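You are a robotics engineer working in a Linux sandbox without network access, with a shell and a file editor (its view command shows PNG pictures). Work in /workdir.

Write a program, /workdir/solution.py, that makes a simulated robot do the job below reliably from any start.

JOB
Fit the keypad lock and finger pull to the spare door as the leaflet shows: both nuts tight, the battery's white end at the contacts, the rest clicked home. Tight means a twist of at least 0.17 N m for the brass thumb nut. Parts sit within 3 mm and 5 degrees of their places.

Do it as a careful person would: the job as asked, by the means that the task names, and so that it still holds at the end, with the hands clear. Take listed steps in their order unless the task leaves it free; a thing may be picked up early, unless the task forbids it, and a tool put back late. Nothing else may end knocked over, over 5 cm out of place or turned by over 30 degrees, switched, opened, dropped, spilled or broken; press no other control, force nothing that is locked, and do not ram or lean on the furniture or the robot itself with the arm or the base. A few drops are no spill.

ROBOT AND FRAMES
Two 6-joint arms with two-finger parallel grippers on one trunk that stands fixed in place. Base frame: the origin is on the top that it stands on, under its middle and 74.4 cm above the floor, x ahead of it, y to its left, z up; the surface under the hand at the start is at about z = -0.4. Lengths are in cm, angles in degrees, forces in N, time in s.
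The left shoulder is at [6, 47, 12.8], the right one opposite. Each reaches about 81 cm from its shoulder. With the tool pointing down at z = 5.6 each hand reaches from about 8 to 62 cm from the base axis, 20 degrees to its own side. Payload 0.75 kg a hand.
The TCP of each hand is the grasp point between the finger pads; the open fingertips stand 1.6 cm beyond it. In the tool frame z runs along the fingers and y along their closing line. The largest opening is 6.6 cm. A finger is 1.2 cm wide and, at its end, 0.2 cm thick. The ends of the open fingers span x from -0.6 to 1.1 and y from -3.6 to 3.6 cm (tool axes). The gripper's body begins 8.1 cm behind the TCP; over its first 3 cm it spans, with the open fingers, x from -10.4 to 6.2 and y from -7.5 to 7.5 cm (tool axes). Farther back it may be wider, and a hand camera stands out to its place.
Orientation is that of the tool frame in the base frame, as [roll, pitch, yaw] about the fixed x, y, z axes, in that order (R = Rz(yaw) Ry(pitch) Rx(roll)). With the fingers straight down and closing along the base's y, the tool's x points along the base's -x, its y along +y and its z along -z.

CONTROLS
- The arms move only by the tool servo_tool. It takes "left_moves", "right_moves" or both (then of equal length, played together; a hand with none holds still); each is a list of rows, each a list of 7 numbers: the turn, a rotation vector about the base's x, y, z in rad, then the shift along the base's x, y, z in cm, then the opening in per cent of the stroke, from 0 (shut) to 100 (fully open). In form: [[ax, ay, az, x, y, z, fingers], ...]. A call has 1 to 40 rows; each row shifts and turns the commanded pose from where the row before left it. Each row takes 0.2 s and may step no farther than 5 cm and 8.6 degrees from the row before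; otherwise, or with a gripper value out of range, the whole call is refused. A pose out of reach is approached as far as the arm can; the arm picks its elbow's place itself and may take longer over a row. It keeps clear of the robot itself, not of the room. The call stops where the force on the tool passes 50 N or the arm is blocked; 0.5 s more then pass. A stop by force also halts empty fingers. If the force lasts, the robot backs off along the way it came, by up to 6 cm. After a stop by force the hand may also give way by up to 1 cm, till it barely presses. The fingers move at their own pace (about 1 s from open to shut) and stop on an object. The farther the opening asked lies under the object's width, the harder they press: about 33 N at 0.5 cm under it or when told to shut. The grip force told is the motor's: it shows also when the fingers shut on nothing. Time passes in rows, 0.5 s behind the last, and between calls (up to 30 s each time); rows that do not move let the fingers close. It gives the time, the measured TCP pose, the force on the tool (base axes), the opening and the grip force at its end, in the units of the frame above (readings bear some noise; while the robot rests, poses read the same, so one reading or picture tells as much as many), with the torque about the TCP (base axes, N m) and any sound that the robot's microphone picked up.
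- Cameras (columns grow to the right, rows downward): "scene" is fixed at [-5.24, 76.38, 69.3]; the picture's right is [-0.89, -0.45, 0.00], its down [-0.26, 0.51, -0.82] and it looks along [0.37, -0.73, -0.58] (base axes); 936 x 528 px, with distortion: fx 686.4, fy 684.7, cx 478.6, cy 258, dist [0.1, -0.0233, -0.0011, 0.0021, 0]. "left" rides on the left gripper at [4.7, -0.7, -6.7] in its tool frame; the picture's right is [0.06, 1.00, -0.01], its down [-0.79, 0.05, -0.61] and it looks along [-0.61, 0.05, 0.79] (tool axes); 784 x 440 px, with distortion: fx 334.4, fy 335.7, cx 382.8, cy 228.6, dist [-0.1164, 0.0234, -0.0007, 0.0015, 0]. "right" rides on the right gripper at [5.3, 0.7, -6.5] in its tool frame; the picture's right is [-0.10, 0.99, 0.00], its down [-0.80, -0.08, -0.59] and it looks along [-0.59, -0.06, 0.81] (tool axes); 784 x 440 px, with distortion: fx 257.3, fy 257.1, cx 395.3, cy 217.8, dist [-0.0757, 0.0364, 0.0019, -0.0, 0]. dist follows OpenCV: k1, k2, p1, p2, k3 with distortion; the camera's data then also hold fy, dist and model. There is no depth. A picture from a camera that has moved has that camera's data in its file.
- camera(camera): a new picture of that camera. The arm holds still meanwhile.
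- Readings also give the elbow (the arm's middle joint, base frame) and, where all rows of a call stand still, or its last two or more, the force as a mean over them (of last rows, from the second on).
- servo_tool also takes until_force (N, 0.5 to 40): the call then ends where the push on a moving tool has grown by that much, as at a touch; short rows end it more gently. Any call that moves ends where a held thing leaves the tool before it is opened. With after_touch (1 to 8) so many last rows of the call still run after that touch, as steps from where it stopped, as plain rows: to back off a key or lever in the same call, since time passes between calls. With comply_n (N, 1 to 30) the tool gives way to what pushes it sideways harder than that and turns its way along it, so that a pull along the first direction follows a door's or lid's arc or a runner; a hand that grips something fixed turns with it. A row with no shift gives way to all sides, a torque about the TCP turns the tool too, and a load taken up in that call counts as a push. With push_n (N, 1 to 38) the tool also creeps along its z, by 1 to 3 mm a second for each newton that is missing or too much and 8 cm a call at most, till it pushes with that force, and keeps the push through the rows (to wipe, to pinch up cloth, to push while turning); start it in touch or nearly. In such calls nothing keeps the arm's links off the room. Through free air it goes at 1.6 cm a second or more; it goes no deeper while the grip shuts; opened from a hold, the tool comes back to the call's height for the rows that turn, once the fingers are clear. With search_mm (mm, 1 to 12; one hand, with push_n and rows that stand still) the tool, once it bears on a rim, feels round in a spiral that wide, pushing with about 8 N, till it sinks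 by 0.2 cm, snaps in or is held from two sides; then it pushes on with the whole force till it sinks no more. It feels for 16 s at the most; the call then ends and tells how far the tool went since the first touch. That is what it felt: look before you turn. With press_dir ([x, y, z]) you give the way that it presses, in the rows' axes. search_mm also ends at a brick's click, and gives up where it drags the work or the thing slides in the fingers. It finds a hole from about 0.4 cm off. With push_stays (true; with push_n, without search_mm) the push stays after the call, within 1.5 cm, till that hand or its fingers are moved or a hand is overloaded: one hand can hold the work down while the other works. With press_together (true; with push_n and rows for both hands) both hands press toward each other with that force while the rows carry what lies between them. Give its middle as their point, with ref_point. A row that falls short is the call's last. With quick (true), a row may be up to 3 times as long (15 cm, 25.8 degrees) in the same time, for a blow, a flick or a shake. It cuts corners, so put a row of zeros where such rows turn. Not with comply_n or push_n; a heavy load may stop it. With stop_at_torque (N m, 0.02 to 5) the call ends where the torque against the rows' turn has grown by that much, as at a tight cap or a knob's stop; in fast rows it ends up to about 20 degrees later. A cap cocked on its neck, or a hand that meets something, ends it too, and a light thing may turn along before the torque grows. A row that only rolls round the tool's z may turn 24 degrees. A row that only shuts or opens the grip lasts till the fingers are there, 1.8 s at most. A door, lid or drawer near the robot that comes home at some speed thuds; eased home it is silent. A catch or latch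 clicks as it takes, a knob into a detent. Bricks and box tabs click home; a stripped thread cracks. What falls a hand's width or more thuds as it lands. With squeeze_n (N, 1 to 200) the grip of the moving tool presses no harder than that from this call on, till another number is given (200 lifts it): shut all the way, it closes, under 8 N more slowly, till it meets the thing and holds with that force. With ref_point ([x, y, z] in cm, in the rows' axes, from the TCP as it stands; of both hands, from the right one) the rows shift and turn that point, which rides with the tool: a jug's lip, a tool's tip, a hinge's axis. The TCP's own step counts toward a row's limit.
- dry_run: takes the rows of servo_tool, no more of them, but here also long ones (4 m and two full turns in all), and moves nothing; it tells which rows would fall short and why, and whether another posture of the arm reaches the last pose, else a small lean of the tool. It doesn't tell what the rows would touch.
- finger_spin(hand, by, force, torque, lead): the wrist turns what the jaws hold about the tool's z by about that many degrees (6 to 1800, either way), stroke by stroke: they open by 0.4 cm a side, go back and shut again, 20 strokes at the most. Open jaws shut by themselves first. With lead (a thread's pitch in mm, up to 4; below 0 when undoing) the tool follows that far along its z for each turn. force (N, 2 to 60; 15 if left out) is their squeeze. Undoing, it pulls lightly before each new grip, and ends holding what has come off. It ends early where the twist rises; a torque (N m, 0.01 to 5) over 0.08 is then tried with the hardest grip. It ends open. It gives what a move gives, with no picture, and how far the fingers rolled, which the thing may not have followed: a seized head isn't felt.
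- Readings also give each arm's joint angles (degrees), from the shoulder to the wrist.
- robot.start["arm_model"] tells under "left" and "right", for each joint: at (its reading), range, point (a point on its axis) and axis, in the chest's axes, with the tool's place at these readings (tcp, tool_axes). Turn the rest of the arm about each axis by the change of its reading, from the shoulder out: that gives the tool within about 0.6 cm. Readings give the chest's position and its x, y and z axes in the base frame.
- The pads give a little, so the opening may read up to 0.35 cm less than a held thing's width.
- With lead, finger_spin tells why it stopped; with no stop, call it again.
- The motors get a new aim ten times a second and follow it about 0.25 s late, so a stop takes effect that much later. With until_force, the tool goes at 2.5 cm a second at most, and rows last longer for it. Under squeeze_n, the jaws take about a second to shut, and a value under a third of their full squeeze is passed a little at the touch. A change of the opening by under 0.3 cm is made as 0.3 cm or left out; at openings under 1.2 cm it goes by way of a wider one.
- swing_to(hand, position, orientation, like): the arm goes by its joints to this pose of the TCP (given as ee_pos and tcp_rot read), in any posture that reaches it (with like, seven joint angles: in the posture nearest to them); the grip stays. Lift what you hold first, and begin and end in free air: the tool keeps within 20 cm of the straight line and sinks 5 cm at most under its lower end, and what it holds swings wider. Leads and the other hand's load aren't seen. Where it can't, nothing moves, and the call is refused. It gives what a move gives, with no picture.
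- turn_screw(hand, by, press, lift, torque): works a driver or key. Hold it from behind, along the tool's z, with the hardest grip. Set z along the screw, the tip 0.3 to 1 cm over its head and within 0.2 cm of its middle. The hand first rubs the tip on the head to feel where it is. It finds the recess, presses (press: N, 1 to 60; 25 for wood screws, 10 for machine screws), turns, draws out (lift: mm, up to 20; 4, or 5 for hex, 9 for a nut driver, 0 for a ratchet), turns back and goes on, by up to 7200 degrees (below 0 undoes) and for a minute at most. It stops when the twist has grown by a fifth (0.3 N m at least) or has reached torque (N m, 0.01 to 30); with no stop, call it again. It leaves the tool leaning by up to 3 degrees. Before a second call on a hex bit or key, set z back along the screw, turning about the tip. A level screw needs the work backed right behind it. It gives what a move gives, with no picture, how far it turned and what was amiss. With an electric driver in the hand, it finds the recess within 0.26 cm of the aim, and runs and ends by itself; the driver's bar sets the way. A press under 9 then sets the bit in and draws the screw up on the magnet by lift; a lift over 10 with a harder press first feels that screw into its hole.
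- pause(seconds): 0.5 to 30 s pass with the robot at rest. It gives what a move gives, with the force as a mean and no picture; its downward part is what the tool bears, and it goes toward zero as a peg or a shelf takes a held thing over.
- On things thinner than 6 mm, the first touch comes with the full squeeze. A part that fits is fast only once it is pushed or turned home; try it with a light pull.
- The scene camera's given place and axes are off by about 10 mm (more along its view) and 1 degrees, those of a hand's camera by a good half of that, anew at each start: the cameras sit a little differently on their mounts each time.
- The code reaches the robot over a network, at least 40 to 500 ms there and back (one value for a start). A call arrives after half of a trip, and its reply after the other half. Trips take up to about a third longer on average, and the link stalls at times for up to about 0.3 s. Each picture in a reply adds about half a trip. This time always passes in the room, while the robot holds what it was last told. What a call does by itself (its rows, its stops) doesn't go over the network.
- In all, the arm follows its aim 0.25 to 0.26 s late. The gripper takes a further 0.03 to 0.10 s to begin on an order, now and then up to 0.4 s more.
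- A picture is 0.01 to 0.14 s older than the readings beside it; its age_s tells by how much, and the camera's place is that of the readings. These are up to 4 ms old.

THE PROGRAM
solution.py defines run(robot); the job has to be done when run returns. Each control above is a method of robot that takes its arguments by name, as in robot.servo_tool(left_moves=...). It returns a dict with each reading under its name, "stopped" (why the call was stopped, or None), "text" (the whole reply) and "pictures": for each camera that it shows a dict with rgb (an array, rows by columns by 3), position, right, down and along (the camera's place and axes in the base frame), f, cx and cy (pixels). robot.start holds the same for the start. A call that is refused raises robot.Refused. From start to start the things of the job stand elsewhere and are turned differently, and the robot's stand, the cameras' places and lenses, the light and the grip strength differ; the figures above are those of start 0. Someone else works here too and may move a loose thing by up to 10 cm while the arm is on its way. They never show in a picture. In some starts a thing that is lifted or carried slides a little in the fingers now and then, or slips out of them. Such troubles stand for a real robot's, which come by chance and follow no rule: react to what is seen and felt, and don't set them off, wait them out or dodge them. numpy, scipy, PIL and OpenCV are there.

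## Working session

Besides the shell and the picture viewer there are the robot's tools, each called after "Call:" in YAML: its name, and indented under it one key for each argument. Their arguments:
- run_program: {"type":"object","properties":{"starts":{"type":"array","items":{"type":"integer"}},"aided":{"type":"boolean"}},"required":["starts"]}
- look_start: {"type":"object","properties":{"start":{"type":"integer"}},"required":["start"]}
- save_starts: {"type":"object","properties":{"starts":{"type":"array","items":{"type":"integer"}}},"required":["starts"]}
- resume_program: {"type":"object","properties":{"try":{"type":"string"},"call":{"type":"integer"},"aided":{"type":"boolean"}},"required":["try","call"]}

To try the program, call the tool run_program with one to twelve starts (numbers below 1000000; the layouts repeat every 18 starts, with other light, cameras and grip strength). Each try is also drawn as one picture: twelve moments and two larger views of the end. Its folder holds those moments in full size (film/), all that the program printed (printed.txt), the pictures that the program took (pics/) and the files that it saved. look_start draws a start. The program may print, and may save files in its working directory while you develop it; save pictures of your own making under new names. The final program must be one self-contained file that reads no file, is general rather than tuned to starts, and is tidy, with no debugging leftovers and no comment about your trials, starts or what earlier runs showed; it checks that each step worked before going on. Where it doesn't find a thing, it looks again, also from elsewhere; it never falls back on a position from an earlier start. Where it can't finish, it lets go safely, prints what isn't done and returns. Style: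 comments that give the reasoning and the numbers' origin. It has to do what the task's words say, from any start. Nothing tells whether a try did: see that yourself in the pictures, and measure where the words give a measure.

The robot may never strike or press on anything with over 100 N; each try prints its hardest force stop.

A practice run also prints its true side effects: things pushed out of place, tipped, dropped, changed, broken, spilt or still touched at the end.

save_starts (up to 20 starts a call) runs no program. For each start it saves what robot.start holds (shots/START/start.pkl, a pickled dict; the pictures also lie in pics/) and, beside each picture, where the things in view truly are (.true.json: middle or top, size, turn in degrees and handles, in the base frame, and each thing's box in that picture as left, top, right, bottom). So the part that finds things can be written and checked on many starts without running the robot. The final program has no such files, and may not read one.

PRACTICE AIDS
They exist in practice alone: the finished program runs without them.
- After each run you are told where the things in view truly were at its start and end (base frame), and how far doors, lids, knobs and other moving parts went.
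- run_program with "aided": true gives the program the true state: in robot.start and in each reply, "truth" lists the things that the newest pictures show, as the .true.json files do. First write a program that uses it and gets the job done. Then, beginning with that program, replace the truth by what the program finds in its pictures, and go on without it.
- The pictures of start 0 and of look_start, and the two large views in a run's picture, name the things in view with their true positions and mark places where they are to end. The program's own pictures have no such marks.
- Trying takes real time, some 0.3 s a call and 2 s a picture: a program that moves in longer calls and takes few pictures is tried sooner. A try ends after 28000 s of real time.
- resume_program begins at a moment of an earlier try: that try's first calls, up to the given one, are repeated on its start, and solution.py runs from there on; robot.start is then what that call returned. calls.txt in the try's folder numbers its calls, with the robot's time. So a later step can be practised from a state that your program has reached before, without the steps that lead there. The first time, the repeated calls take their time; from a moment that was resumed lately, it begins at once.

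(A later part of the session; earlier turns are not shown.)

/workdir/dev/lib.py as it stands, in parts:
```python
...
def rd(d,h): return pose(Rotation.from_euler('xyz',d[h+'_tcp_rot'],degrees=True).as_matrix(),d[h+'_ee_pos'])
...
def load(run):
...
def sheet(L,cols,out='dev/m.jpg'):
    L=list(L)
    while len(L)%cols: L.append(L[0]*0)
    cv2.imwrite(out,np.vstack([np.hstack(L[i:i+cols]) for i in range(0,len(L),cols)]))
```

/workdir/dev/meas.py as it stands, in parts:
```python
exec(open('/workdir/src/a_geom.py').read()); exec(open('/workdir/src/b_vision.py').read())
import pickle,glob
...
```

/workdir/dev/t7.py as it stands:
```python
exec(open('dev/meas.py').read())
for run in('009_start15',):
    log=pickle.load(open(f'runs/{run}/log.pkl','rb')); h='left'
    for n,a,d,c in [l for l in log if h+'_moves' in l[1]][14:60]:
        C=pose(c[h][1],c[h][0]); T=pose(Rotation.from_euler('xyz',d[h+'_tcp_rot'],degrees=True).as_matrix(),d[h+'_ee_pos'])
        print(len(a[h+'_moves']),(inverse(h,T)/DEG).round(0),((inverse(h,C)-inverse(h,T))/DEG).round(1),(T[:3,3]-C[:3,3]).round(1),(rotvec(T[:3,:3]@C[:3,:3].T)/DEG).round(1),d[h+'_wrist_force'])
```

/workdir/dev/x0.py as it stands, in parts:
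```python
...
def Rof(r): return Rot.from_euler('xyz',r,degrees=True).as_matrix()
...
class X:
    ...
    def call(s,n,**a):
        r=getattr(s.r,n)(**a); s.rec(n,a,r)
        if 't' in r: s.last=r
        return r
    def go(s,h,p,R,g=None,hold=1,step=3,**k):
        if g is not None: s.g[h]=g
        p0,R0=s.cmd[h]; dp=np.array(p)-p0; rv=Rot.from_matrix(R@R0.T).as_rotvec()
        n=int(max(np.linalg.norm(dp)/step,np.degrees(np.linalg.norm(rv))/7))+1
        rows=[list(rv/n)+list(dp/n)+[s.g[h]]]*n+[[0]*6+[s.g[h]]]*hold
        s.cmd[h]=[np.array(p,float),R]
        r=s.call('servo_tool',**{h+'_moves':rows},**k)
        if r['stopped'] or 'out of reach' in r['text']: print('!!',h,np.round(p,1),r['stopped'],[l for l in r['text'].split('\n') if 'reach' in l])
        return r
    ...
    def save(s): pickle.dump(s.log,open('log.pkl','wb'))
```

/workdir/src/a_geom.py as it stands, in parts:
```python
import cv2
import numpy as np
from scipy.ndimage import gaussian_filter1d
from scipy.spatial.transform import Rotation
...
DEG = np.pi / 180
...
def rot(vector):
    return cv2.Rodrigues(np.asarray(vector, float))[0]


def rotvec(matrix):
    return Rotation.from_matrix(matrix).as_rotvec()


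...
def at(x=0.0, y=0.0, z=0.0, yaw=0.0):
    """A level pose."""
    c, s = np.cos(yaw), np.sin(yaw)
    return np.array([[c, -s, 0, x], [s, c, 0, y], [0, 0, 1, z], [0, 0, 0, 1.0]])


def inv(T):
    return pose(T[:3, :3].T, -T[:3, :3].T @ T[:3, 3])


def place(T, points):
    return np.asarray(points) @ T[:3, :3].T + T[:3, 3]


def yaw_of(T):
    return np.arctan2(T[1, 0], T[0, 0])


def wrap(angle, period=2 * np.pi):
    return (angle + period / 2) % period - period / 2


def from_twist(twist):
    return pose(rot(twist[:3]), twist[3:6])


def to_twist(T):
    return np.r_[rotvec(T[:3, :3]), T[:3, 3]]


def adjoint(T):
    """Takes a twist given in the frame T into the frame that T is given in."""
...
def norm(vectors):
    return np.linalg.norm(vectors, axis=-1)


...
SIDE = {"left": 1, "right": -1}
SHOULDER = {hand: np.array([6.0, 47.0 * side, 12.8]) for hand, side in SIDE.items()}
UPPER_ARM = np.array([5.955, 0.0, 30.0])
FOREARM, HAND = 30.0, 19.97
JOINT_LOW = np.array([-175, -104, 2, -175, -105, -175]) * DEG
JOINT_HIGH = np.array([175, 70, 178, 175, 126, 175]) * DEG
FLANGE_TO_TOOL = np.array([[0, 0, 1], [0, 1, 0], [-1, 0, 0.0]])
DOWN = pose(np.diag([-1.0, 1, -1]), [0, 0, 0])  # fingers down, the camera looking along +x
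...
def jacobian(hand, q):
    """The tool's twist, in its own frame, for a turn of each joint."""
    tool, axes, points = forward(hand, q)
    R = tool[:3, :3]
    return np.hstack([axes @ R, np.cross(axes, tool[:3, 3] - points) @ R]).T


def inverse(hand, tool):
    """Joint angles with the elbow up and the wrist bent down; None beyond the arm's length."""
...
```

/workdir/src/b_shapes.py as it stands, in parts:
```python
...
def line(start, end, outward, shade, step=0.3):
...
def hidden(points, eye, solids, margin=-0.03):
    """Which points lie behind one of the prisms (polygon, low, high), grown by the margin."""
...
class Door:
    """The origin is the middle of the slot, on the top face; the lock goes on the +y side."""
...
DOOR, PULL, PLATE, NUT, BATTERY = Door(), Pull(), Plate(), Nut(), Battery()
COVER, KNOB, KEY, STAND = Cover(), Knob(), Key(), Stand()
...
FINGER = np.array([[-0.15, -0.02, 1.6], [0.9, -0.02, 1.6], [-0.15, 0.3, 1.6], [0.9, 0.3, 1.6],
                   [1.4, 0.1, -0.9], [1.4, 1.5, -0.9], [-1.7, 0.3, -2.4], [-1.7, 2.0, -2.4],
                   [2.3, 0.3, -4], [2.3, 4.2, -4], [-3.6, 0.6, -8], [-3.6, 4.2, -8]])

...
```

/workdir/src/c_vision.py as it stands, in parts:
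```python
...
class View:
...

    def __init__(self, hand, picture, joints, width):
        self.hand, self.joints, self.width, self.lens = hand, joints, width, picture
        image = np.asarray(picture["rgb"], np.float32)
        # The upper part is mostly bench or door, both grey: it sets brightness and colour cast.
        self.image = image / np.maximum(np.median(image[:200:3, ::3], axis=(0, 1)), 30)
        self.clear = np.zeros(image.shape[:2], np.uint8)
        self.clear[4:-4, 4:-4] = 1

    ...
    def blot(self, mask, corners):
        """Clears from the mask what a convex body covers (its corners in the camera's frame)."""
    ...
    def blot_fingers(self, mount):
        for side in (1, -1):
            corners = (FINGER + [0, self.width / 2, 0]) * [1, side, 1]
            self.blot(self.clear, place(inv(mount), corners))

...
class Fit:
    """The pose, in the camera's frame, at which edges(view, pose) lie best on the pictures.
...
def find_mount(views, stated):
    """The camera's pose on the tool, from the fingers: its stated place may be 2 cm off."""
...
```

View /workdir/dev/m.jpg

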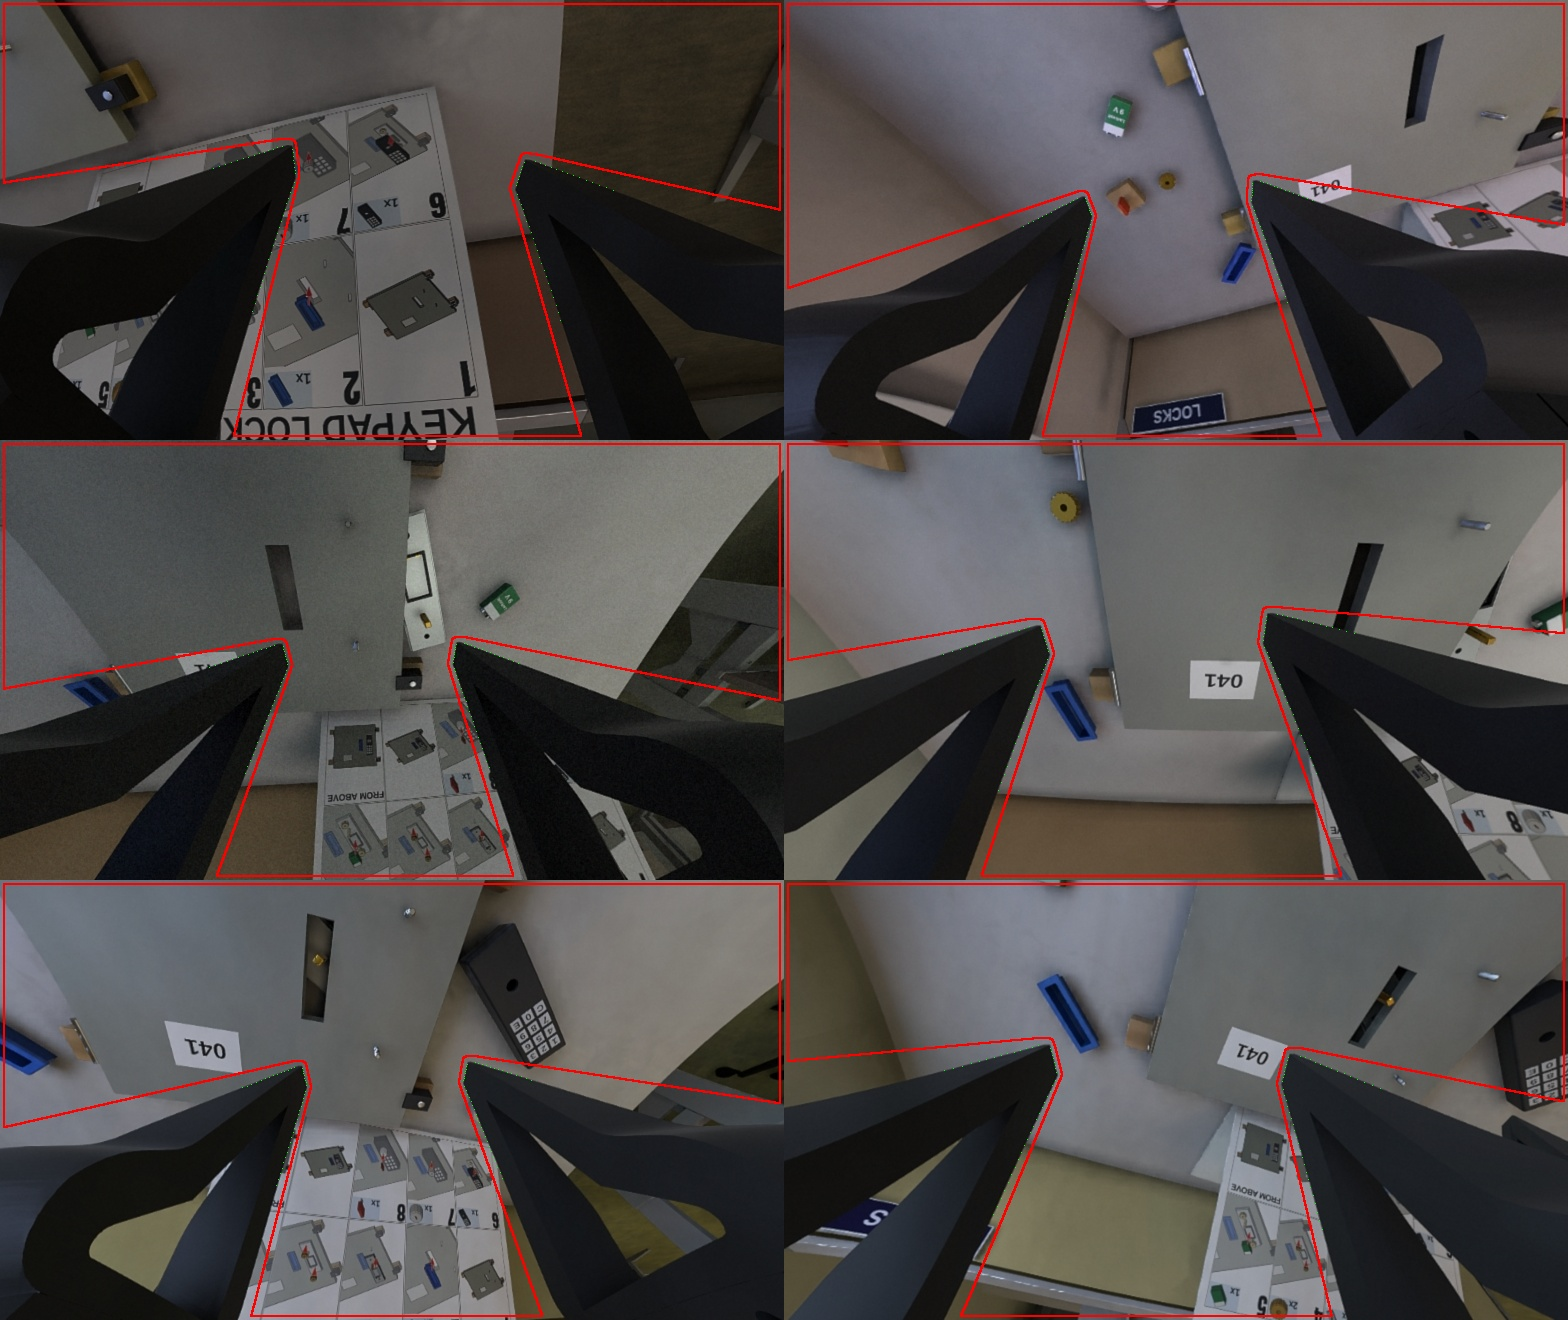

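```bash
cd /workdir && sed -i 's/\[2.3, 0.3, -4\], \[2.3, 4.2, -4\], \[-3.6, 0.6, -8\], \[-3.6, 4.2, -8\]/[2.1, 0.6, -4], [2.1, 3.8, -4], [-3.6, 0.9, -8], [-3.6, 3.8, -8]/; s/\[1.4, 0.1, -0.9\], \[1.4, 1.5, -0.9\], \[-1.7, 0.3, -2.4\]/[1.4, 0.2, -0.9], [1.4, 1.5, -0.9], [-1.7, 0.4, -2.4]/' src/b_shapes.py
cat > src/d_world.py <<'E'
# ------------------------------------------------------------------------------------------
# The world. The hands are not where the motors read them, by up to 6 degrees. But the error
# repeats: it is that of arms whose links are each set a little askew. So one least-squares fit
# to all pictures so far finds those errors together with the places of the things.
# ------------------------------------------------------------------------------------------

LINK_DOUBT = np.array([[0.5 * DEG] * 3 + [0.2] * 3] * 6 + [[0.3 * DEG] * 3 + [0.1] * 3])
LINK_DOUBT[range(1, 7), (2, 1, 1, 0, 1, 2)] = 3 * DEG  # about each joint's own axis
LINK_DOUBT = LINK_DOUBT.ravel()
VIEW_DOUBT = np.array([0.05 * DEG] * 3 + [0.015] * 3)  # what such a model leaves unexplained
COARSE_TO_FINE = (8, 6, 4, 3, 2, 2)


class Spot:
    """Where a shape stands: x, y, z and yaw on a parent spot, and how far each may be off."""

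    def __init__(self, shape, parent, guess, doubt):
        self.shape, self.parent = shape, parent
        self.guess, self.doubt = np.array(guess, float), np.array(doubt, float)
        self.value = self.guess.copy()

    @property
    def pose(self):
        return self.parent.pose @ at(*self.value) if self.parent else at(*self.value)


class World:
    def __init__(self):
        self.mounts = {}
        self.errors = {hand: np.zeros(42) for hand in SIDE}
        self.bench = Spot(None, None, [0, 0, -0.4, 0], [1e-3, 1e-3, 1, 1e-5])
        self.door = None
        self.spots = [self.bench]  # all that ever were, for their pictures still tell of the arms
        self.present = []
        self.sightings = []
        self.covariance = np.diag(self.doubts()**2)

    def doubts(self):
        return np.concatenate([LINK_DOUBT, LINK_DOUBT] + [spot.doubt for spot in self.spots])

    def add(self, shape, parent, T, doubt=(2, 2, 0.02, 0.5)):
        local = inv(parent.pose) @ T
        spot = Spot(shape, parent, [*local[:3, 3], yaw_of(local)], doubt)
        self.spots.append(spot)
        self.present.append(spot)
        self.covariance = block_diag(self.covariance, np.diag(spot.doubt**2))
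        return spot

    def remove(self, spot):
        self.present = [other for other in self.present if other is not spot]

    def frames(self, hand, q):
        """The true frames of the arm's foot and six links; the last is the tool's."""
        side = SIDE[hand]
        links = [at(*SHOULDER[hand]), at(yaw=-side * q[0]), pose(rot([0, q[1], 0]), 0),
                 pose(rot([0, q[2] - np.pi / 2, 0]), UPPER_ARM),
                 pose(rot([-side * q[3], 0, 0]), [FOREARM, 0, 0]), pose(rot([0, q[4], 0]), 0),
                 pose(rot([-side * q[5], 0, 0]) @ FLANGE_TO_TOOL, [HAND, 0, 0])]
        errors = self.errors[hand].reshape(7, 6)
        return list(accumulate((link @ from_twist(e) for link, e in zip(links, errors)), np.matmul))

    def tool(self, hand, q):
        return self.frames(hand, q)[-1]

    def camera(self, view):
        return self.tool(view.hand, view.joints) @ self.mounts[view.hand]

    def joints(self, hand, tool):
        """The joint readings at which the tool is truly at this pose; None if out of reach."""
        nominal = tool
        for _ in range(2):
            q = inverse(hand, nominal)
            if q is None:
                return None
            nominal = tool @ inv(self.tool(hand, q)) @ nominal
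        for _ in range(4):
            miss = to_twist(inv(self.tool(hand, q)) @ tool)
            q = q + np.clip(np.linalg.lstsq(jacobian(hand, q), miss, rcond=1e-4)[0], -0.2, 0.2)
        return q if norm(miss[3:]) < 0.1 and all(q > JOINT_LOW) and all(q < JOINT_HIGH) else None

    def slopes(self, hand, frames, spot):
        """How the spot's pose, as that hand's camera sees it, changes with all the unknowns."""
        out = np.zeros((6, len(self.covariance)))
        back = inv(spot.pose)
        first = 0 if hand == "left" else 42
        out[:, first:first + 42] = -np.hstack([adjoint(back @ frame) for frame in frames])
        while spot:
            first = 84 + 4 * self.spots.index(spot)
            out[:, first:first + 4] = adjoint(
                back @ spot.pose @ at(yaw=-spot.value[3]))[:, [3, 4, 5, 2]]
            spot = spot.parent
        return out

    def solve(self, latest, rounds=2):
        """Fits everything; pictures from postures like that of the latest view count most."""
        for _ in range(rounds):
            offsets = np.concatenate([self.errors["left"], self.errors["right"]]
                                     + [spot.value - spot.guess for spot in self.spots])
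            normal, slope = np.diag(self.doubts()**-2), offsets / self.doubts()**2
            known = {}
            for hand, joints, spot, fit in self.sightings:
                if id(joints) not in known:
                    known[id(joints)] = self.frames(hand, joints)
                frames = known[id(joints)]
                in_tool = inv(frames[-1]) @ spot.pose
                misfit = fit.root @ to_twist(inv(self.mounts[hand] @ fit.pose) @ in_tool) - fit.target
                unlike = min(norm(joints - latest.joints), 1) if hand == latest.hand else 1
                blur = fit.root @ adjoint(inv(in_tool)) * VIEW_DOUBT * (1 + 3 * unlike)
                weight = np.linalg.inv(np.eye(6) + blur @ blur.T)
                weight /= 1 + misfit @ weight @ misfit / 16  # a false sighting must not drag it
                rows = fit.root @ self.slopes(hand, frames, spot)
                used = np.flatnonzero(rows.any(0))
                rows = rows[:, used]
                normal[np.ix_(used, used)] += rows.T @ weight @ rows
                slope[used] += rows.T @ weight @ misfit
            self.covariance = np.linalg.inv(normal)
            step = self.covariance @ slope
            self.errors["left"] -= step[:42]
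            self.errors["right"] -= step[42:84]
            for spot, change in zip(self.spots, step[84:].reshape(-1, 4)):
                spot.value -= change

    def fit(self, view, shape, T, doubt, reaches=COARSE_TO_FINE, own=None):
        """Fits a shape that is expected at T, leaving out the edges that other things hide."""
        camera = self.camera(view)
        others = [(spot.shape, spot.pose) for spot in self.present if spot is not own]
        others += [(held, camera @ inv(self.mounts[view.hand]) @ grip)
                   for held, grip in view.holding if held is not own]

        def edges(_, seen):
            eye = inv(seen)[:3, 3]
            rows = shape.edges(eye)
            for other, where in others:
                shift = inv(where) @ T
                # What a thing stands on or in touches its edges and must not count as hiding them.
                margin = -0.1 if other is DOOR or shift[2, 3] > 0.3 else 0.12
                rows = rows[~hidden(place(shift, rows[:, :3]), place(shift, eye), other.solids, margin)]
            return rows

        return Fit([view], edges, inv(camera) @ T, doubt, reaches)

    def sight(self, view, spot, T=None, reaches=COARSE_TO_FINE):
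        """Fits a spot's shape in a view, with as much freedom as there is doubt about it."""
        slopes = self.slopes(view.hand, self.frames(view.hand, view.joints), spot)
        doubt = np.sqrt(np.diag(slopes @ self.covariance @ slopes.T)) + 5 * VIEW_DOUBT
        return self.fit(view, spot.shape, spot.pose if T is None else T, doubt, reaches, spot)

    def record(self, view, spot, fit):
        self.sightings.append((view.hand, view.joints, spot, fit))

    def seek(self, view, shape, centre, radius, spread=np.pi, ignore=()):
        """Likely poses of a shape, looking past the fingers and the things already known."""
        camera, mask = self.camera(view), view.clear.copy()
        for spot in self.present:
            for polygon, low, high in spot.shape.solids:
                if spot not in ignore and spot.pose[2, 3] + high > centre[2, 3] + 0.5:
                    heights = (high,) if spot is self.door else (low, high)
                    corners = [[*xy, z] for xy in polygon[::1 + len(polygon) // 9] for z in heights]
                    view.blot(mask, place(inv(camera) @ spot.pose, corners))
        return seek(view, mask, camera, shape, centre, radius, spread)


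E
python - <<'E'
import re
s=open('/workdir/src/a_geom.py').read()
s=s.replace('import cv2\nimport numpy as np\n','from itertools import accumulate\n\nimport cv2\nimport numpy as np\nfrom scipy.linalg import block_diag\n')
open('/workdir/src/a_geom.py','w').write(s)
s=open('/workdir/src/c_vision.py').read()
s=s.replace('''    def __init__(self, hand, picture, joints, width):
        self.hand, self.joints, self.width, self.lens = hand, joints, width, picture
''','''    def __init__(self, hand, picture, joints, width, holding=()):
        self.hand, self.joints, self.width, self.lens = hand, joints, width, picture
        self.holding = holding  # (shape, its pose in the tool's frame), if any
''')
open('/workdir/src/c_vision.py','w').write(s)
E
cat > dev/t12.py <<'E'
exec(open('dev/lib.py').read())
SH=dict(pull=PULL,plate=PLATE,nut=NUT,battery=BATTERY,cover=COVER,knob=KNOB,stand=STAND)
for run in sys.argv[1:]:
    A=load('runs/'+run); W=World(); t0=time.time()
    for h in SIDE:
        vs=[v for v in A if v.h==h] if 0 else [v for v in A if v.hand==h]
        W.mounts[h]=inv(find_mount(vs[:4],vs[0].stated).pose)
        for v in vs: v.blot_fingers(W.mounts[h])
    c=[]
    for v in A:
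        f=W.seek(v,DOOR,at(34,0,3.6),16,25*DEG)
        if f:
            ft=W.fit(v,DOOR,f[0][1],[4*DEG]*3+[2]*3,(16,12,12)+COARSE_TO_FINE); c.append((ft.count*ft.share,v,f[0][1],ft))
            print(v.name,v.tool[:3,3].round(),'%.2f'%f[0][0],f[0][1][:2,3],round(yaw_of(f[0][1])/DEG),ft.count,'%.2f'%ft.share)
    print(run,time.time()-t0)
E
python dev/t12.py 007_start0 007_start9
```

```text
002_left [30. 30. 32.] 0.41 [35.   4.5] 15 106 1.00
004_right [ 30. -30.  31.] 0.51 [31.5 -1. ] 12 86 0.53
007_left [42. 32. 32.] 0.28 [40.17  9.67] -10 26 0.19
010_left [26. 38. 32.] 0.50 [34.    5.67] 18 165 0.98
012_left [26. 14. 28.] 0.34 [34.5  3.5] 21 64 0.72
015_left [32. 16. 28.] 0.32 [35.5  3. ] 15 69 0.78
017_left [14. 24. 30.] 0.48 [35.5  4.5] 15 159 0.96
020_left [ 4. 24. 30.] 0.28 [ 24.83 -16.17] 15 64 0.39
022_right [ 42. -32.  32.] 0.40 [31.5 -1. ] 18 84 0.86
025_right [ 26. -38.  32.] 0.55 [30. -1.] 18 124 0.70
027_right [ 26. -14.  28.] 0.45 [33. -1.] 21 130 0.94
030_right [ 32. -16.  28.] 0.45 [33.5 -0.5] 18 135 0.96
032_right [ 14. -24.  30.] 0.44 [31.5 -2.5] 24 92 0.66
035_right [  4. -24.  30.] 0.38 [32.  0.] 24 54 0.50
007_start0 3.519256353378296
002_left [30. 30. 32.] 0.47 [37.   -7.17] -12 138 1.00
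004_right [ 30. -30.  32.] 0.47 [39. -4.] -10 122 0.88
007_left [42. 32. 33.] 0.37 [50.17  7.67] 7 42 0.24
009_left [26. 38. 33.] 0.50 [36.5  -7.17] -12 148 0.97
012_left [26. 14. 28.] 0.53 [37.5  -7.17] -10 174 0.96
014_left [32. 16. 28.] 0.33 [35.  -5.5] -12 40 0.43
017_left [14. 24. 31.] 0.40 [38.   -8.67] -12 129 1.00
019_left [ 4. 24. 31.] 0.40 [36.5  -9.67] -12 134 0.99
021_right [ 42. -32.  32.] 0.54 [39.5 -4. ] -12 147 0.89
024_right [ 27. -38.  32.] 0.45 [39.17 -4.  ] -10 110 0.93
026_right [ 26. -14.  28.] 0.37 [38.  -4.5] -12 72 0.67
029_right [ 32. -16.  28.] 0.37 [38.  -5.5] -10 87 0.84
031_right [ 14. -24.  30.] 0.46 [38.5 -5.5] -10 103 0.79
033_right [  4. -24.  30.] 0.26 [23.33 10.17] 24 38 0.34
007_start9 3.530144691467285
```

```bash
cd /workdir && python - <<'E'
s=open('/workdir/src/d_world.py').read().rstrip('\n')+'\n'
s+='''
    def find_door(self, views):
        """Finds the door, and by it the arms' errors. True if both hands have seen it well."""
        ahead = self.bench.pose @ at(34, 0, Door.HEIGHT)  # where both arms can work
        wide = (16, 12, 12) + COARSE_TO_FINE
        best = {}
        for view in views:
            for _, T in self.seek(view, DOOR, ahead, 16, 30 * DEG)[:1]:
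                fit = self.fit(view, DOOR, T, [4 * DEG] * 3 + [2] * 3, wide)
                merit = fit.count * fit.share**4
                if fit.share > 0.8 and merit > best.get(view.hand, [35])[0]:
                    best[view.hand] = merit, view, T, fit
        if len(best) < 2:
            return False
        self.door = self.add(DOOR, self.bench, best["left"][2], (5, 5, 0.05, 0.3))
        for _, view, _, fit in best.values():
            self.record(view, self.door, fit)
        self.solve(view, 4, robust=False)
        for hand, (_, first, _, _) in best.items():
            rest = [view for view in views if view.hand == hand and view is not first]
            for view in sorted(rest, key=lambda view: norm(view.joints - first.joints)):
                fit = self.sight(view, self.door, reaches=wide)
                if fit.share > 0.75 and fit.count > 30:
                    self.record(view, self.door, fit)
                    self.solve(view, robust=False)
        return True

    def candidates(self, shape, views, centre, radius, ignore=()):
        """(support, pose) of the places where the views agree on a shape, the best first."""
        found = [self.seek(view, shape, centre, radius, ignore=ignore)[:40] for view in views]
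        found = [each for each in found if each]
        if not found:
            return []
        poses = [T for each in found for _, T in each]
        places = np.array([[*T[:2, 3], yaw_of(T)] for T in poses])
        support = np.array([0.01 * score for each in found for score, _ in each])
        for each in found:
            apart = places[:, None] - [[*T[:2, 3], yaw_of(T)] for _, T in each]
            turn = wrap(apart[..., 2], shape.period) if shape.period else 0
            alike = np.exp(-(norm(apart[..., :2]) / 1.2)**2 - (turn / 0.6)**2)
            support += (alike * [max(score - 0.25, 0)**2 for score, _ in each]).max(1)
        out = []
        for i in np.argsort(-support):
            if all(norm(places[i, :2] - T[:2, 3]) > 1.2 for _, T in out):
                out.append((np.sqrt(support[i]), poses[i]))
        return out


'''
s=s.replace("def solve(self, latest, rounds=2):","def solve(self, latest, rounds=2, robust=True):").replace("                weight /= 1 + misfit @ weight @ misfit / 16  # a false sighting must not drag it\n","                if robust:  # a false sighting must not drag the rest along\n                    weight /= 1 + misfit @ weight @ misfit / 16\n")
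open('/workdir/src/d_world.py','w').write(s)
E
cat > dev/t12.py <<'E'
exec(open('dev/lib.py').read())
SH=dict(cover=COVER,pull=PULL,plate=PLATE,stand=STAND,battery=BATTERY,nut=NUT,knob=KNOB)
for run in sys.argv[1:]:
    A=load('runs/'+run); W=World(); t0=time.time()
    for h in SIDE:
        vs=[v for v in A if v.hand==h]
        W.mounts[h]=inv(find_mount(vs[:4],vs[0].stated).pose)
        for v in vs: v.blot_fingers(W.mounts[h])
    print(run,W.find_door(A),W.door.value,W.bench.value[2].round(2),len(W.sightings),round(time.time()-t0))
    TR={}
    for v in A:
        for k,l in v.truth.items(): TR.setdefault(k,[]).extend(l)
    for k,sh in SH.items():
        t0=time.time(); c=W.candidates(sh,A,W.bench.pose@at(30,0),52); o=[]
        for s,T in c[:4]:
            O=min(TR.get(k,[at(99)]),key=lambda O:norm(O[:2,3]-T[:2,3])); d=norm(O[:2,3]-T[:2,3])
            o.append('%.2f '%s+('OK(%.1f,%d)'%(d,wrap(yaw_of(T)-yaw_of(O),sh.period or 1e-3)/DEG) if d<3 else str(T[:2,3].round())))
        print(' ',k,' | '.join(o),'%.1fs'%(time.time()-t0))
        for s,T in c[:1+(sh is NUT)]: W.add(sh,W.bench,T)
E
(python dev/t12.py 007_start0 007_start9 007_start1 > /tmp/a.txt 2>&1 &  python dev/t12.py 007_start6 007_start15 007_start2 > /tmp/b.txt 2>&1; wait; cat /tmp/a.txt /tmp/b.txt)
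```

```text
007_start0 True [35.65  1.27  4.    0.24] -0.19 14 5
  cover 0.68 OK(0.7,-1) | 0.45 OK(1.4,12) | 0.38 OK(1.6,-20) | 0.26 [10. 14.] 13.4s
  pull 1.05 OK(1.4,0) | 0.60 [ 67. -21.] | 0.55 OK(1.4,23) | 0.48 [ 68. -22.] 6.9s
  plate 0.62 OK(0.9,0) | 0.42 [21. 33.] | 0.33 OK(1.7,14) | 0.21 [57. 38.] 41.6s
  stand 0.81 OK(1.2,-3) | 0.42 [ 29. -27.] | 0.41 OK(2.1,-3) | 0.39 [ 55. -20.] 2.0s
  battery 0.98 OK(1.1,7) | 0.87 OK(0.7,-179) | 0.53 OK(0.7,-79) | 0.51 OK(1.6,118) 5.4s
  nut 1.24 OK(0.9,0) | 1.10 OK(1.3,0) | 0.54 OK(1.2,0) | 0.24 [ 22. -27.] 1.9s
  knob 1.05 OK(1.1,10) | 0.45 [74. 13.] | 0.41 [50. 50.] | 0.41 [65. 40.] 8.4s
007_start9 True [37.44 -4.65  4.   -0.14] -0.28 14 4
  cover 1.06 OK(0.5,-1) | 0.61 OK(1.3,-15) | 0.51 [35. 26.] | 0.50 OK(1.6,-15) 12.1s
  pull 1.12 OK(0.4,0) | 0.60 OK(0.9,23) | 0.47 OK(1.6,-23) | 0.42 OK(1.6,30) 6.4s
  plate 0.23 [41. 10.] | 0.20 [75. 26.] | 0.19 [70. 22.] | 0.19 [69. 23.] 39.1s
  stand 0.87 OK(0.4,1) | 0.53 OK(0.8,-8) | 0.49 OK(1.3,-8) | 0.35 OK(1.4,1) 2.0s
  battery 0.60 OK(1.5,-171) | 0.59 OK(0.3,2) | 0.41 OK(1.6,88) | 0.28 OK(1.5,-72) 5.3s
  nut 0.94 OK(0.2,0) | 0.77 OK(0.4,0) | 0.60 OK(1.4,0) | 0.29 OK(1.9,0) 1.7s
  knob 0.43 OK(0.1,3) | 0.34 [ 4. -3.] | 0.34 [73. 25.] | 0.32 [74. 24.] 8.6s
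007_start1 True [35.93 -0.36  4.   -0.02] -1.32 14 4
  cover 0.84 OK(0.5,0) | 0.50 OK(1.0,18) | 0.47 [ 2. 24.] | 0.35 OK(1.4,-23) 13.0s
  pull 0.87 OK(0.2,3) | 0.52 OK(1.4,-19) | 0.48 OK(1.1,27) | 0.41 OK(1.4,27) 7.0s
  plate 0.86 OK(0.2,-1) | 0.56 [34. 14.] | 0.32 [40. 25.] | 0.30 OK(1.6,-24) 41.8s
  stand 0.72 OK(0.3,3) | 0.37 [ 22. -26.] | 0.34 [ 48. -26.] | 0.33 OK(1.4,-36) 2.1s
  battery 1.07 OK(0.3,-2) | 0.87 OK(1.5,-176) | 0.61 OK(1.6,-77) | 0.58 OK(1.0,22) 5.6s
  nut 1.12 OK(0.5,0) | 0.91 OK(0.3,0) | 0.58 OK(1.4,0) | 0.55 OK(1.1,0) 1.7s
  knob 0.94 OK(0.3,4) | 0.47 [78. 32.] | 0.37 [77. 28.] | 0.36 [63. 25.] 8.7s
007_start6 True [36.07 -6.42  4.   -0.13] -0.91 14 5
  cover 1.15 OK(0.4,0) | 0.72 OK(1.2,-13) | 0.70 OK(1.6,10) | 0.53 [37. 35.] 14.6s
  pull 1.23 OK(0.8,3) | 0.60 OK(1.9,-20) | 0.58 OK(0.9,-20) | 0.55 OK(0.6,26) 7.6s
  plate 0.49 OK(0.3,0) | 0.29 OK(1.6,-11) | 0.19 [68. 20.] | 0.18 [68. 21.] 45.6s
  stand 0.93 OK(0.4,0) | 0.55 OK(1.2,0) | 0.43 OK(1.8,29) | 0.25 [ 46. -33.] 2.2s
  battery 0.59 OK(0.4,5) | 0.37 OK(0.8,92) | 0.34 OK(1.7,-168) | 0.30 OK(2.1,-93) 6.0s
  nut 1.15 OK(0.4,0) | 0.67 OK(0.4,0) | 0.59 OK(1.1,0) | 0.19 [ 61. -13.] 2.0s
  knob 0.78 OK(0.5,0) | 0.45 [ 77. -14.] | 0.40 [ 76. -21.] | 0.40 [ 77. -13.] 8.7s
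007_start15 True [37.9   0.55  4.   -0.02] -0.83 14 4
  cover 0.79 OK(0.3,0) | 0.55 OK(1.5,-9) | 0.47 [45. 18.] | 0.35 OK(1.8,-4) 11.9s
  pull 0.97 OK(0.1,-1) | 0.59 OK(1.7,-1) | 0.52 OK(1.4,14) | 0.41 OK(1.3,-25) 6.1s
  plate 1.10 OK(0.5,1) | 0.74 [46. 41.] | 0.35 OK(1.7,-28) | 0.28 [46. 39.] 37.4s
  stand 0.67 OK(0.3,0) | 0.46 [ 24. -25.] | 0.40 [ 50. -25.] | 0.29 OK(1.1,-29) 2.0s
  battery 1.16 OK(0.3,1) | 0.99 OK(1.6,175) | 0.57 OK(1.1,-72) | 0.33 OK(2.7,-109) 5.1s
  nut 1.14 OK(0.8,0) | 0.96 OK(0.4,0) | 0.23 [80. 14.] | 0.17 OK(2.3,0) 1.8s
  knob 0.94 OK(0.1,7) | 0.54 OK(1.3,-24) | 0.47 [78. 14.] | 0.37 [65. 19.] 8.6s
007_start2 True [32.72  0.42  4.   -0.21] -1.07 14 4
  cover 1.11 OK(0.3,0) | 0.64 [42. 29.] | 0.61 OK(1.6,0) | 0.53 OK(1.7,-14) 13.1s
  pull 1.26 OK(0.2,-2) | 0.78 OK(1.4,-2) | 0.62 OK(1.3,28) | 0.61 OK(1.1,28) 7.2s
  plate 0.24 [65. 23.] | 0.23 [ 73. -37.] | 0.19 [ 80. -27.] | 0.19 [ 81. -27.] 43.4s
  stand 0.40 OK(0.2,7) | 0.39 [ 40. -27.] | 0.36 [ 15. -21.] | 0.23 [ 22. -37.] 2.2s
  battery 0.72 OK(0.1,2) | 0.60 OK(1.4,-170) | 0.41 OK(1.6,-108) | 0.29 OK(2.1,89) 5.7s
  nut 1.30 OK(0.5,0) | 0.68 OK(1.1,0) | 0.49 OK(0.4,0) | 0.25 [53. 23.] 1.8s
  knob 0.90 OK(0.3,-1) | 0.45 [ 10. -22.] | 0.35 [ 64. -24.] | 0.34 [ 63. -29.] 8.6s
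```

```bash
cd /workdir && cat > dev/t13.py <<'E'
exec(open('dev/lib.py').read())
ims=[]
for run in('009_start15','009_start1'):
    log=pickle.load(open(f'runs/{run}/log.pkl','rb'))
    for h in SIDE:
        X=[];Y=[];Q=[]
        for n,a,d,c in log:
            if n=='servo_tool' and h+'_moves' in a:
                if 'until_force' in a or 'push_n' in a or d['stopped']: break
                T=rd(d,h); q=inverse(h,T); qc=inverse(h,pose(c[h][1],c[h][0])); R=T[:3,:3]
                X.append(jacobian(h,q).T@np.r_[np.array(d[h+'_moment'])@R,np.array(d[h+'_wrist_force'])@R/100]); Y.append((qc-q)/DEG); Q.append(q)
        X=np.array(X);Y=np.array(Y)
        for j in range(6):
            im=np.full((260,260,3),255,np.uint8); sx=abs(X[:,j]).max()*1.05; sy=abs(Y[:,j]).max()*1.05
            cv2.line(im,(130,0),(130,260),(200,200,200)); cv2.line(im,(0,130),(260,130),(200,200,200)); cv2.rectangle(im,(0,0),(259,259),0)
            for k,(x,y) in enumerate(zip(X[:,j],Y[:,j])): cv2.circle(im,(int(130+130*x/sx),int(130-130*y/sy)),2,(255-255*k//len(X),0,255*k//len(X)),-1)
            cv2.putText(im,f'{h[0]}{j} tau{sx:.2f} lag{sy:.2f}',(3,12),0,.45,(0,0,0)); ims.append(im)
sheet(ims,6)
E
python dev/t13.py
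```

```text
(no output)
```

View /workdir/dev/m.jpg

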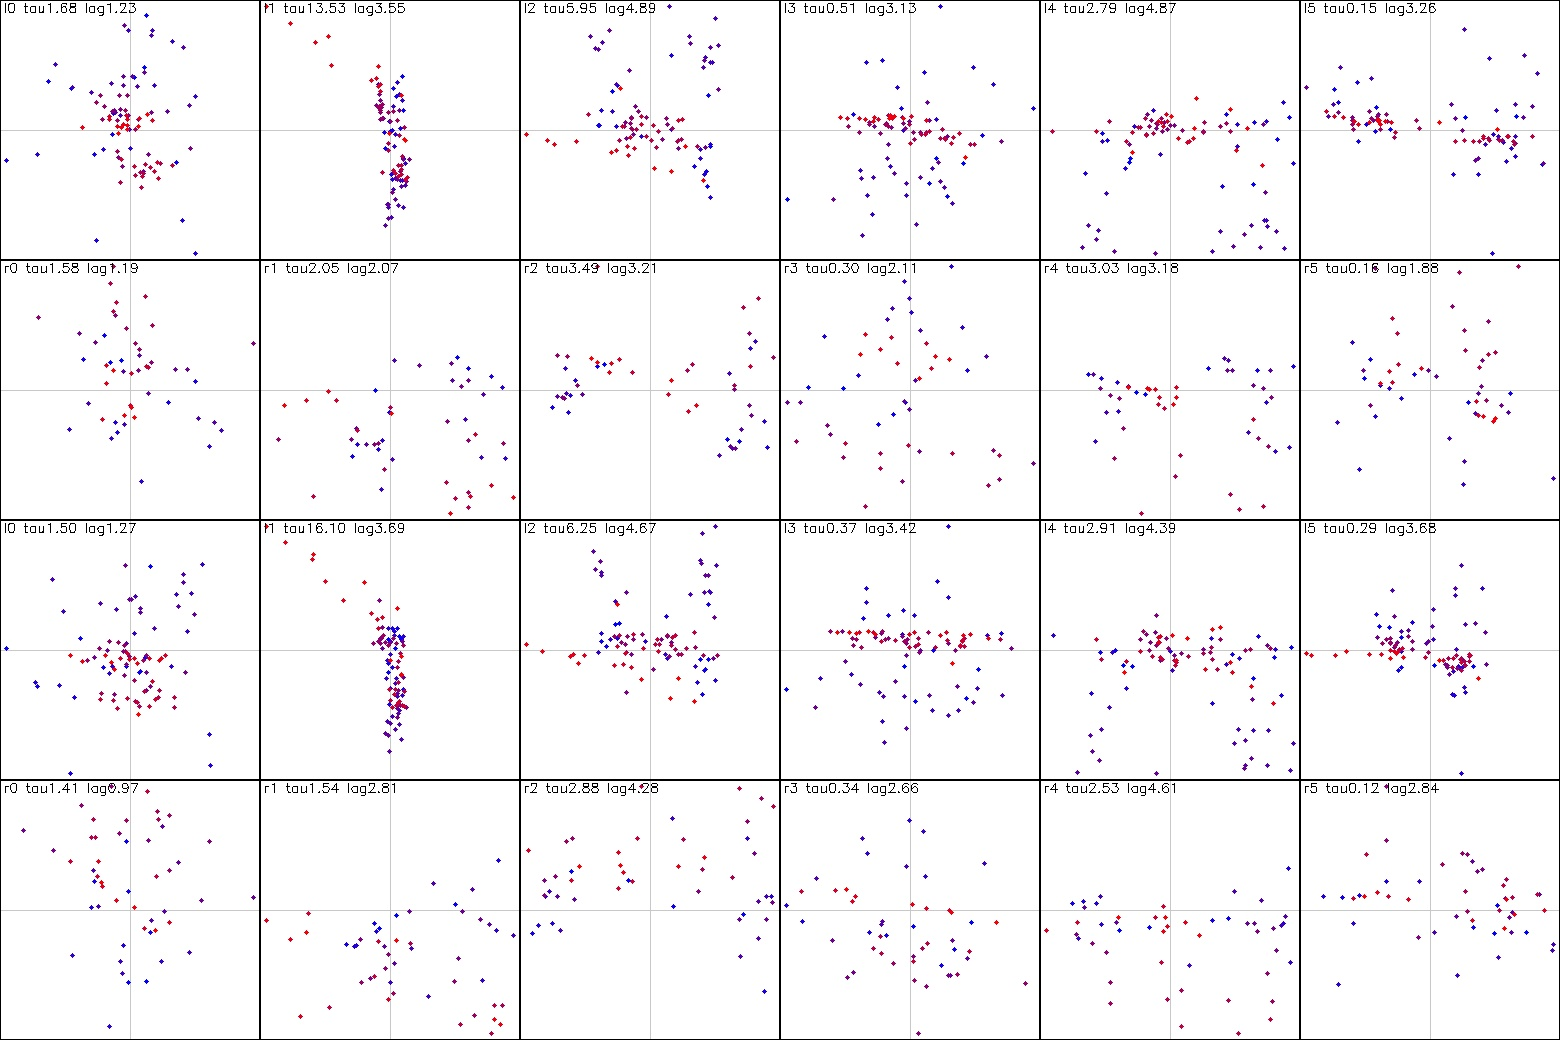

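```bash
cd /workdir && cat > dev/t14.py <<'E'
exec(open('dev/lib.py').read())
np.set_printoptions(precision=1,suppress=True,linewidth=190,formatter={'float':lambda x:'%5.1f'%x})
log=pickle.load(open(f'runs/009_start15/log.pkl','rb')); h='left'; k=0
for n,a,d,c in log:
    if n=='servo_tool' and h+'_moves' in a:
        T=rd(d,h); q=inverse(h,T); C=pose(c[h][1],c[h][0]); qc=inverse(h,C); k+=1
        if k<44: print(len(a[h+'_moves']),(qc/DEG).round().astype(int),(qc-q)/DEG,C[:3,3]-T[:3,3],rotvec(C[:3,:3]@T[:3,:3].T)/DEG)
print(log[3][2]['text'] if 't' in log[3][2] else log[2][2]['text'])
E
python dev/t14.py
```

```text
13 [ 32 -25 104   0 100  32] [  0.5  -0.0   1.7  -0.7  -1.2   0.3] [  0.0   0.0  -0.8] [  0.8  -0.0   0.0]
2 [ 32 -25 104   0 100  32] [  0.6   0.2   1.4  -0.8  -1.1   0.3] [  0.1   0.0  -0.8] [  1.0   0.1  -0.1]
12 [ 37  27  52  20 105 -28] [  1.1  -0.8   1.3  -1.7  -2.0  -0.9] [ -0.1  -0.4  -0.2] [  0.1  -2.2  -0.9]
7 [ 65  40  38 -17 108   2] [  0.4   0.5  -0.6  -1.3  -0.4   0.6] [  0.2  -0.3  -0.1] [  0.1  -1.5   0.3]
4 [ 76  47  31 -28 106  15] [  0.5   1.5  -2.1  -1.6   0.5   1.0] [  0.1  -0.4  -0.1] [ -0.2  -1.8   1.0]
11 [53  5 83  5 74 50] [ -0.3  -0.5   0.2  -0.1  -0.1   0.0] [  0.2   0.3   0.3] [ -0.3  -0.4   0.3]
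5 [ 55  -4 100   9  58  71] [  0.2  -0.1   0.2   0.5  -0.4  -0.0] [ -0.2  -0.2   0.0] [ -0.5   0.3  -0.1]
3 [63  2 92  4 63 78] [ -0.0   1.1  -1.4   0.4   0.6  -0.3] [  0.1  -0.5  -0.1] [  0.2   0.4  -0.2]
6 [ 78  28  68 -30  79  99] [ -0.2   0.9  -1.6   0.5   0.3   0.1] [  0.2  -0.4  -0.0] [ -0.6   0.4   0.5]
7 [ 77  30  34 -16 109 120] [ -1.0  -1.4   2.8   1.7  -2.1   1.2] [  0.4   0.1  -0.3] [ -1.2   1.1   0.9]
6 [ 78  44  38 -28  99 154] [ -0.3   0.0  -0.5   1.4  -1.2   0.7] [  0.0  -0.6  -0.0] [ -2.1   0.8   0.1]
4 [ 71  19  77 -25  66 142] [ -0.9  -1.2   0.7   1.6  -1.6  -1.1] [  0.2   0.0   0.6] [ -1.9   0.8  -0.6]
5 [ 63  -7 116 -21  32 131] [ -1.2  -0.0   0.1   3.0  -1.4  -3.1] [  0.3  -0.1   0.0] [ -1.0   0.7  -0.7]
3 [ 67  14  81 -19  60 116] [ -0.2   1.0  -1.7   1.5   0.2  -1.1] [  0.0  -0.7   0.1] [ -0.6   0.9  -0.5]
4 [ 71  35  47 -18  88 102] [ -0.2   1.3  -2.5   1.0   1.0  -0.7] [  0.0  -0.5   0.1] [ -0.4   0.9  -0.2]
10 [36 30 57 38 92 92] [ -0.2   1.3  -0.6   1.1   0.7  -0.8] [  0.0  -0.2  -0.5] [ -0.4   1.2  -0.9]
10 [ 63  36  33  -3 105  76] [  0.0   0.8  -1.1   0.3   0.3  -0.1] [  0.0  -0.2  -0.2] [ -0.1   0.2  -0.2]
5 [ 47  30  43  22 105  57] [  0.1  -0.5  -0.2  -0.0   0.1  -0.5] [ -0.2   0.0   0.5] [ -0.5  -0.5  -0.6]
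14 [ 78   6  99 -35  71  21] [  0.8  -0.1   0.7  -2.0  -0.4   1.8] [ -0.0  -0.1   0.1] [ -0.3  -1.8  -0.1]
10 [43  8 93 22 64  6] [  0.3   0.6  -0.7  -0.9  -0.6   0.5] [  0.4  -0.3  -0.1] [  0.3  -0.9   0.2]
6 [29  4 81 28 89  0] [  0.4  -0.9   0.0  -1.0  -0.9  -0.3] [  0.0  -0.0   0.5] [ -0.1  -2.1  -0.2]
12 [ 50  25  55   7  96 -49] [  0.9  -1.4   2.5  -1.6  -3.4  -0.2] [ -0.0  -0.4  -0.2] [ -0.7  -2.6  -0.4]
2 [ 50  25  55   7  96 -49] [  0.9  -1.4   2.5  -1.6  -3.4  -0.2] [ -0.0  -0.4  -0.2] [ -0.7  -2.6  -0.4]
7 [ 22   5  87  31  87 -56] [  0.4  -1.6   1.7  -0.9  -2.4  -0.4] [ -0.1   0.1   0.0] [  0.1  -2.3   0.5]
12 [ 66  26  64 -23  81 -60] [  0.6  -1.2   2.7  -1.8  -3.6   1.4] [  0.1  -0.3  -0.1] [ -1.5  -2.4  -0.7]
4 [ 56  34  47  -6  93 -61] [  0.4  -2.1   4.2  -1.1  -4.4   1.3] [  0.2  -0.2  -0.2] [ -1.4  -2.3   0.7]
3 [ 50  36  46   2  92 -62] [  0.4  -2.4   4.7  -1.2  -4.5   0.6] [  0.1  -0.1  -0.2] [ -1.0  -2.3   0.6]
7 [ 66  11  86 -24  64 -65] [  0.9  -2.1   3.3  -2.5  -3.8   2.5] [ -0.2  -0.0   0.4] [ -2.3  -2.7  -0.4]
6 [ 55   8  66 -11  89 -65] [  0.1  -2.1   3.5  -1.3  -3.8   1.6] [  0.3   0.2  -0.0] [ -1.6  -2.3   1.0]
6 [ 56  31  54  -7  89 -68] [  0.4  -1.5   3.2  -1.4  -3.8   0.6] [  0.2  -0.1  -0.2] [ -1.0  -2.4  -0.0]
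5 [ 63  12  85 -21  65 -72] [  0.8  -2.0   3.1  -2.3  -3.6   1.9] [ -0.2  -0.0   0.4] [ -1.9  -2.7  -0.6]
7 [ 39  14  73  14  82 -79] [  0.2  -1.3   2.3  -0.7  -3.6   0.3] [  0.3  -0.1  -0.1] [ -1.0  -2.2   1.0]
5 [ 52  26  63  -4  78 -82] [  0.4  -1.5   3.1  -1.2  -4.4   0.3] [  0.2  -0.3  -0.1] [ -1.5  -2.7  -0.3]
4 [ 55  17  78  -7  64 -90] [  0.5  -2.6   3.5  -1.1  -4.4   0.6] [ -0.2  -0.0   0.6] [ -2.3  -2.8  -0.5]
4 [ 50   0  91   2  63 -91] [  0.2  -2.0   3.0  -1.0  -4.1   0.6] [  0.1   0.2   0.1] [ -1.8  -2.6   0.6]
4 [  33   18   66   19   89 -102] [  0.2  -1.9   3.3  -0.3  -4.3  -0.7] [  0.2  -0.2  -0.1] [ -1.4  -2.6   0.6]
7 [  48   -8   91   -1   65 -110] [  0.5  -2.4   3.7  -0.8  -4.5   0.3] [ -0.3   0.1  -0.0] [ -1.9  -2.7  -0.2]
6 [  49   -7  121   11   29 -111] [  0.5   0.3   2.2   0.7  -4.6  -0.8] [ -0.0  -0.3  -0.8] [ -1.4  -1.5  -0.1]
7 [  42    4   77    9   73 -124] [ -0.4  -1.4   2.6   0.2  -3.9  -0.8] [  0.4   0.0  -0.1] [ -1.8  -2.1   0.2]
12 [ 51  17  62   4  88 -32] [  1.0  -0.8   1.5  -1.7  -2.4   1.1] [ -0.0  -0.3  -0.1] [ -0.3  -2.1   0.6]
13 [ 60  31  47   0 102  60] [  0.2   0.5  -0.7   0.1   0.2   0.4] [ -0.1  -0.2  -0.1] [  0.0   0.1   0.2]
4 [ 64  35  51   4 106  64] [  0.2   1.0  -0.2   0.2   0.3   0.2] [ -0.2  -0.1  -0.7] [  0.9   0.6   0.0]
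4 [ 60  31  47   0 102  60] [ -0.2  -0.8  -0.7  -0.1   0.2  -0.2] [  0.2   0.1   1.1] [ -1.1  -0.8   0.0]
t: 4.7
left_ee_pos: [24.98, 34.96, 28.84]
left_tcp_rot: [-179.2, 0.0, 180.0]
left_wrist_force: [3.4, -3.0, 3.0]
left_moment: [0.04, 0.01, 0.1]
left_gripper_width: 6.61
left_grip_force: 0.0
left_joint angles: [31.7, -24.5, 0.0, 102.5, 0.8, 101.6, 31.8]
left_elbow: [-0.01, 50.7, 42.6]
right_ee_pos: [25.26, -34.97, 28.19]
right_tcp_rot: [179.9, 0.2, 179.8]
right_wrist_force: [3.3, 0.8, 2.1]
right_moment: [0.03, -0.07, 0.06]
right_gripper_width: 6.61
right_grip_force: 0.0
right_joint angles: [31.9, -24.2, 0.0, 103.5, 0.0, 100.5, 32.1]
right_elbow: [0.21, -50.6, 42.59]
left joints allow a turn about the tool's z of: [200.0, -140.0]
chest position: [-0.0, -0.01, 12.77]
chest axes: [[1.0, 0.0, 0.0], [0.0, 1.0, 0.0], [0.0, 0.0, 1.0]]
```

```bash
cd /workdir && cat src/a_geom.py dev/x0.py - > solution.py <<'E'
def run(robot):
    x=X(robot); h='left'
    def rd():
        return pose(Rof(x.last[h+'_tcp_rot']),x.last[h+'_ee_pos'])
    x.go(h,[33,10,28],DOWN); x.go(h,[33,10,16],DOWN)
    out=[]
    for j in range(6):
        for sg,n in((1,12),(-1,18),(1,10)):
            for i in range(n):
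                T=rd(); q=inverse(h,T); dq=np.zeros(6); dq[j]=sg*[.1,.25,.2,.1,.1,.15][j]*DEG
                t=jacobian(h,q)@dq; R=T[:3,:3]
                x.call('servo_tool',left_moves=[[*(R@t[:3]),*(R@t[3:]),100]])
                out.append((j,dq,inverse(h,rd()),x.last['left_wrist_force']))
    pickle.dump(out,open('stair.pkl','wb')); x.save()
E
```

```text
(no output)
```

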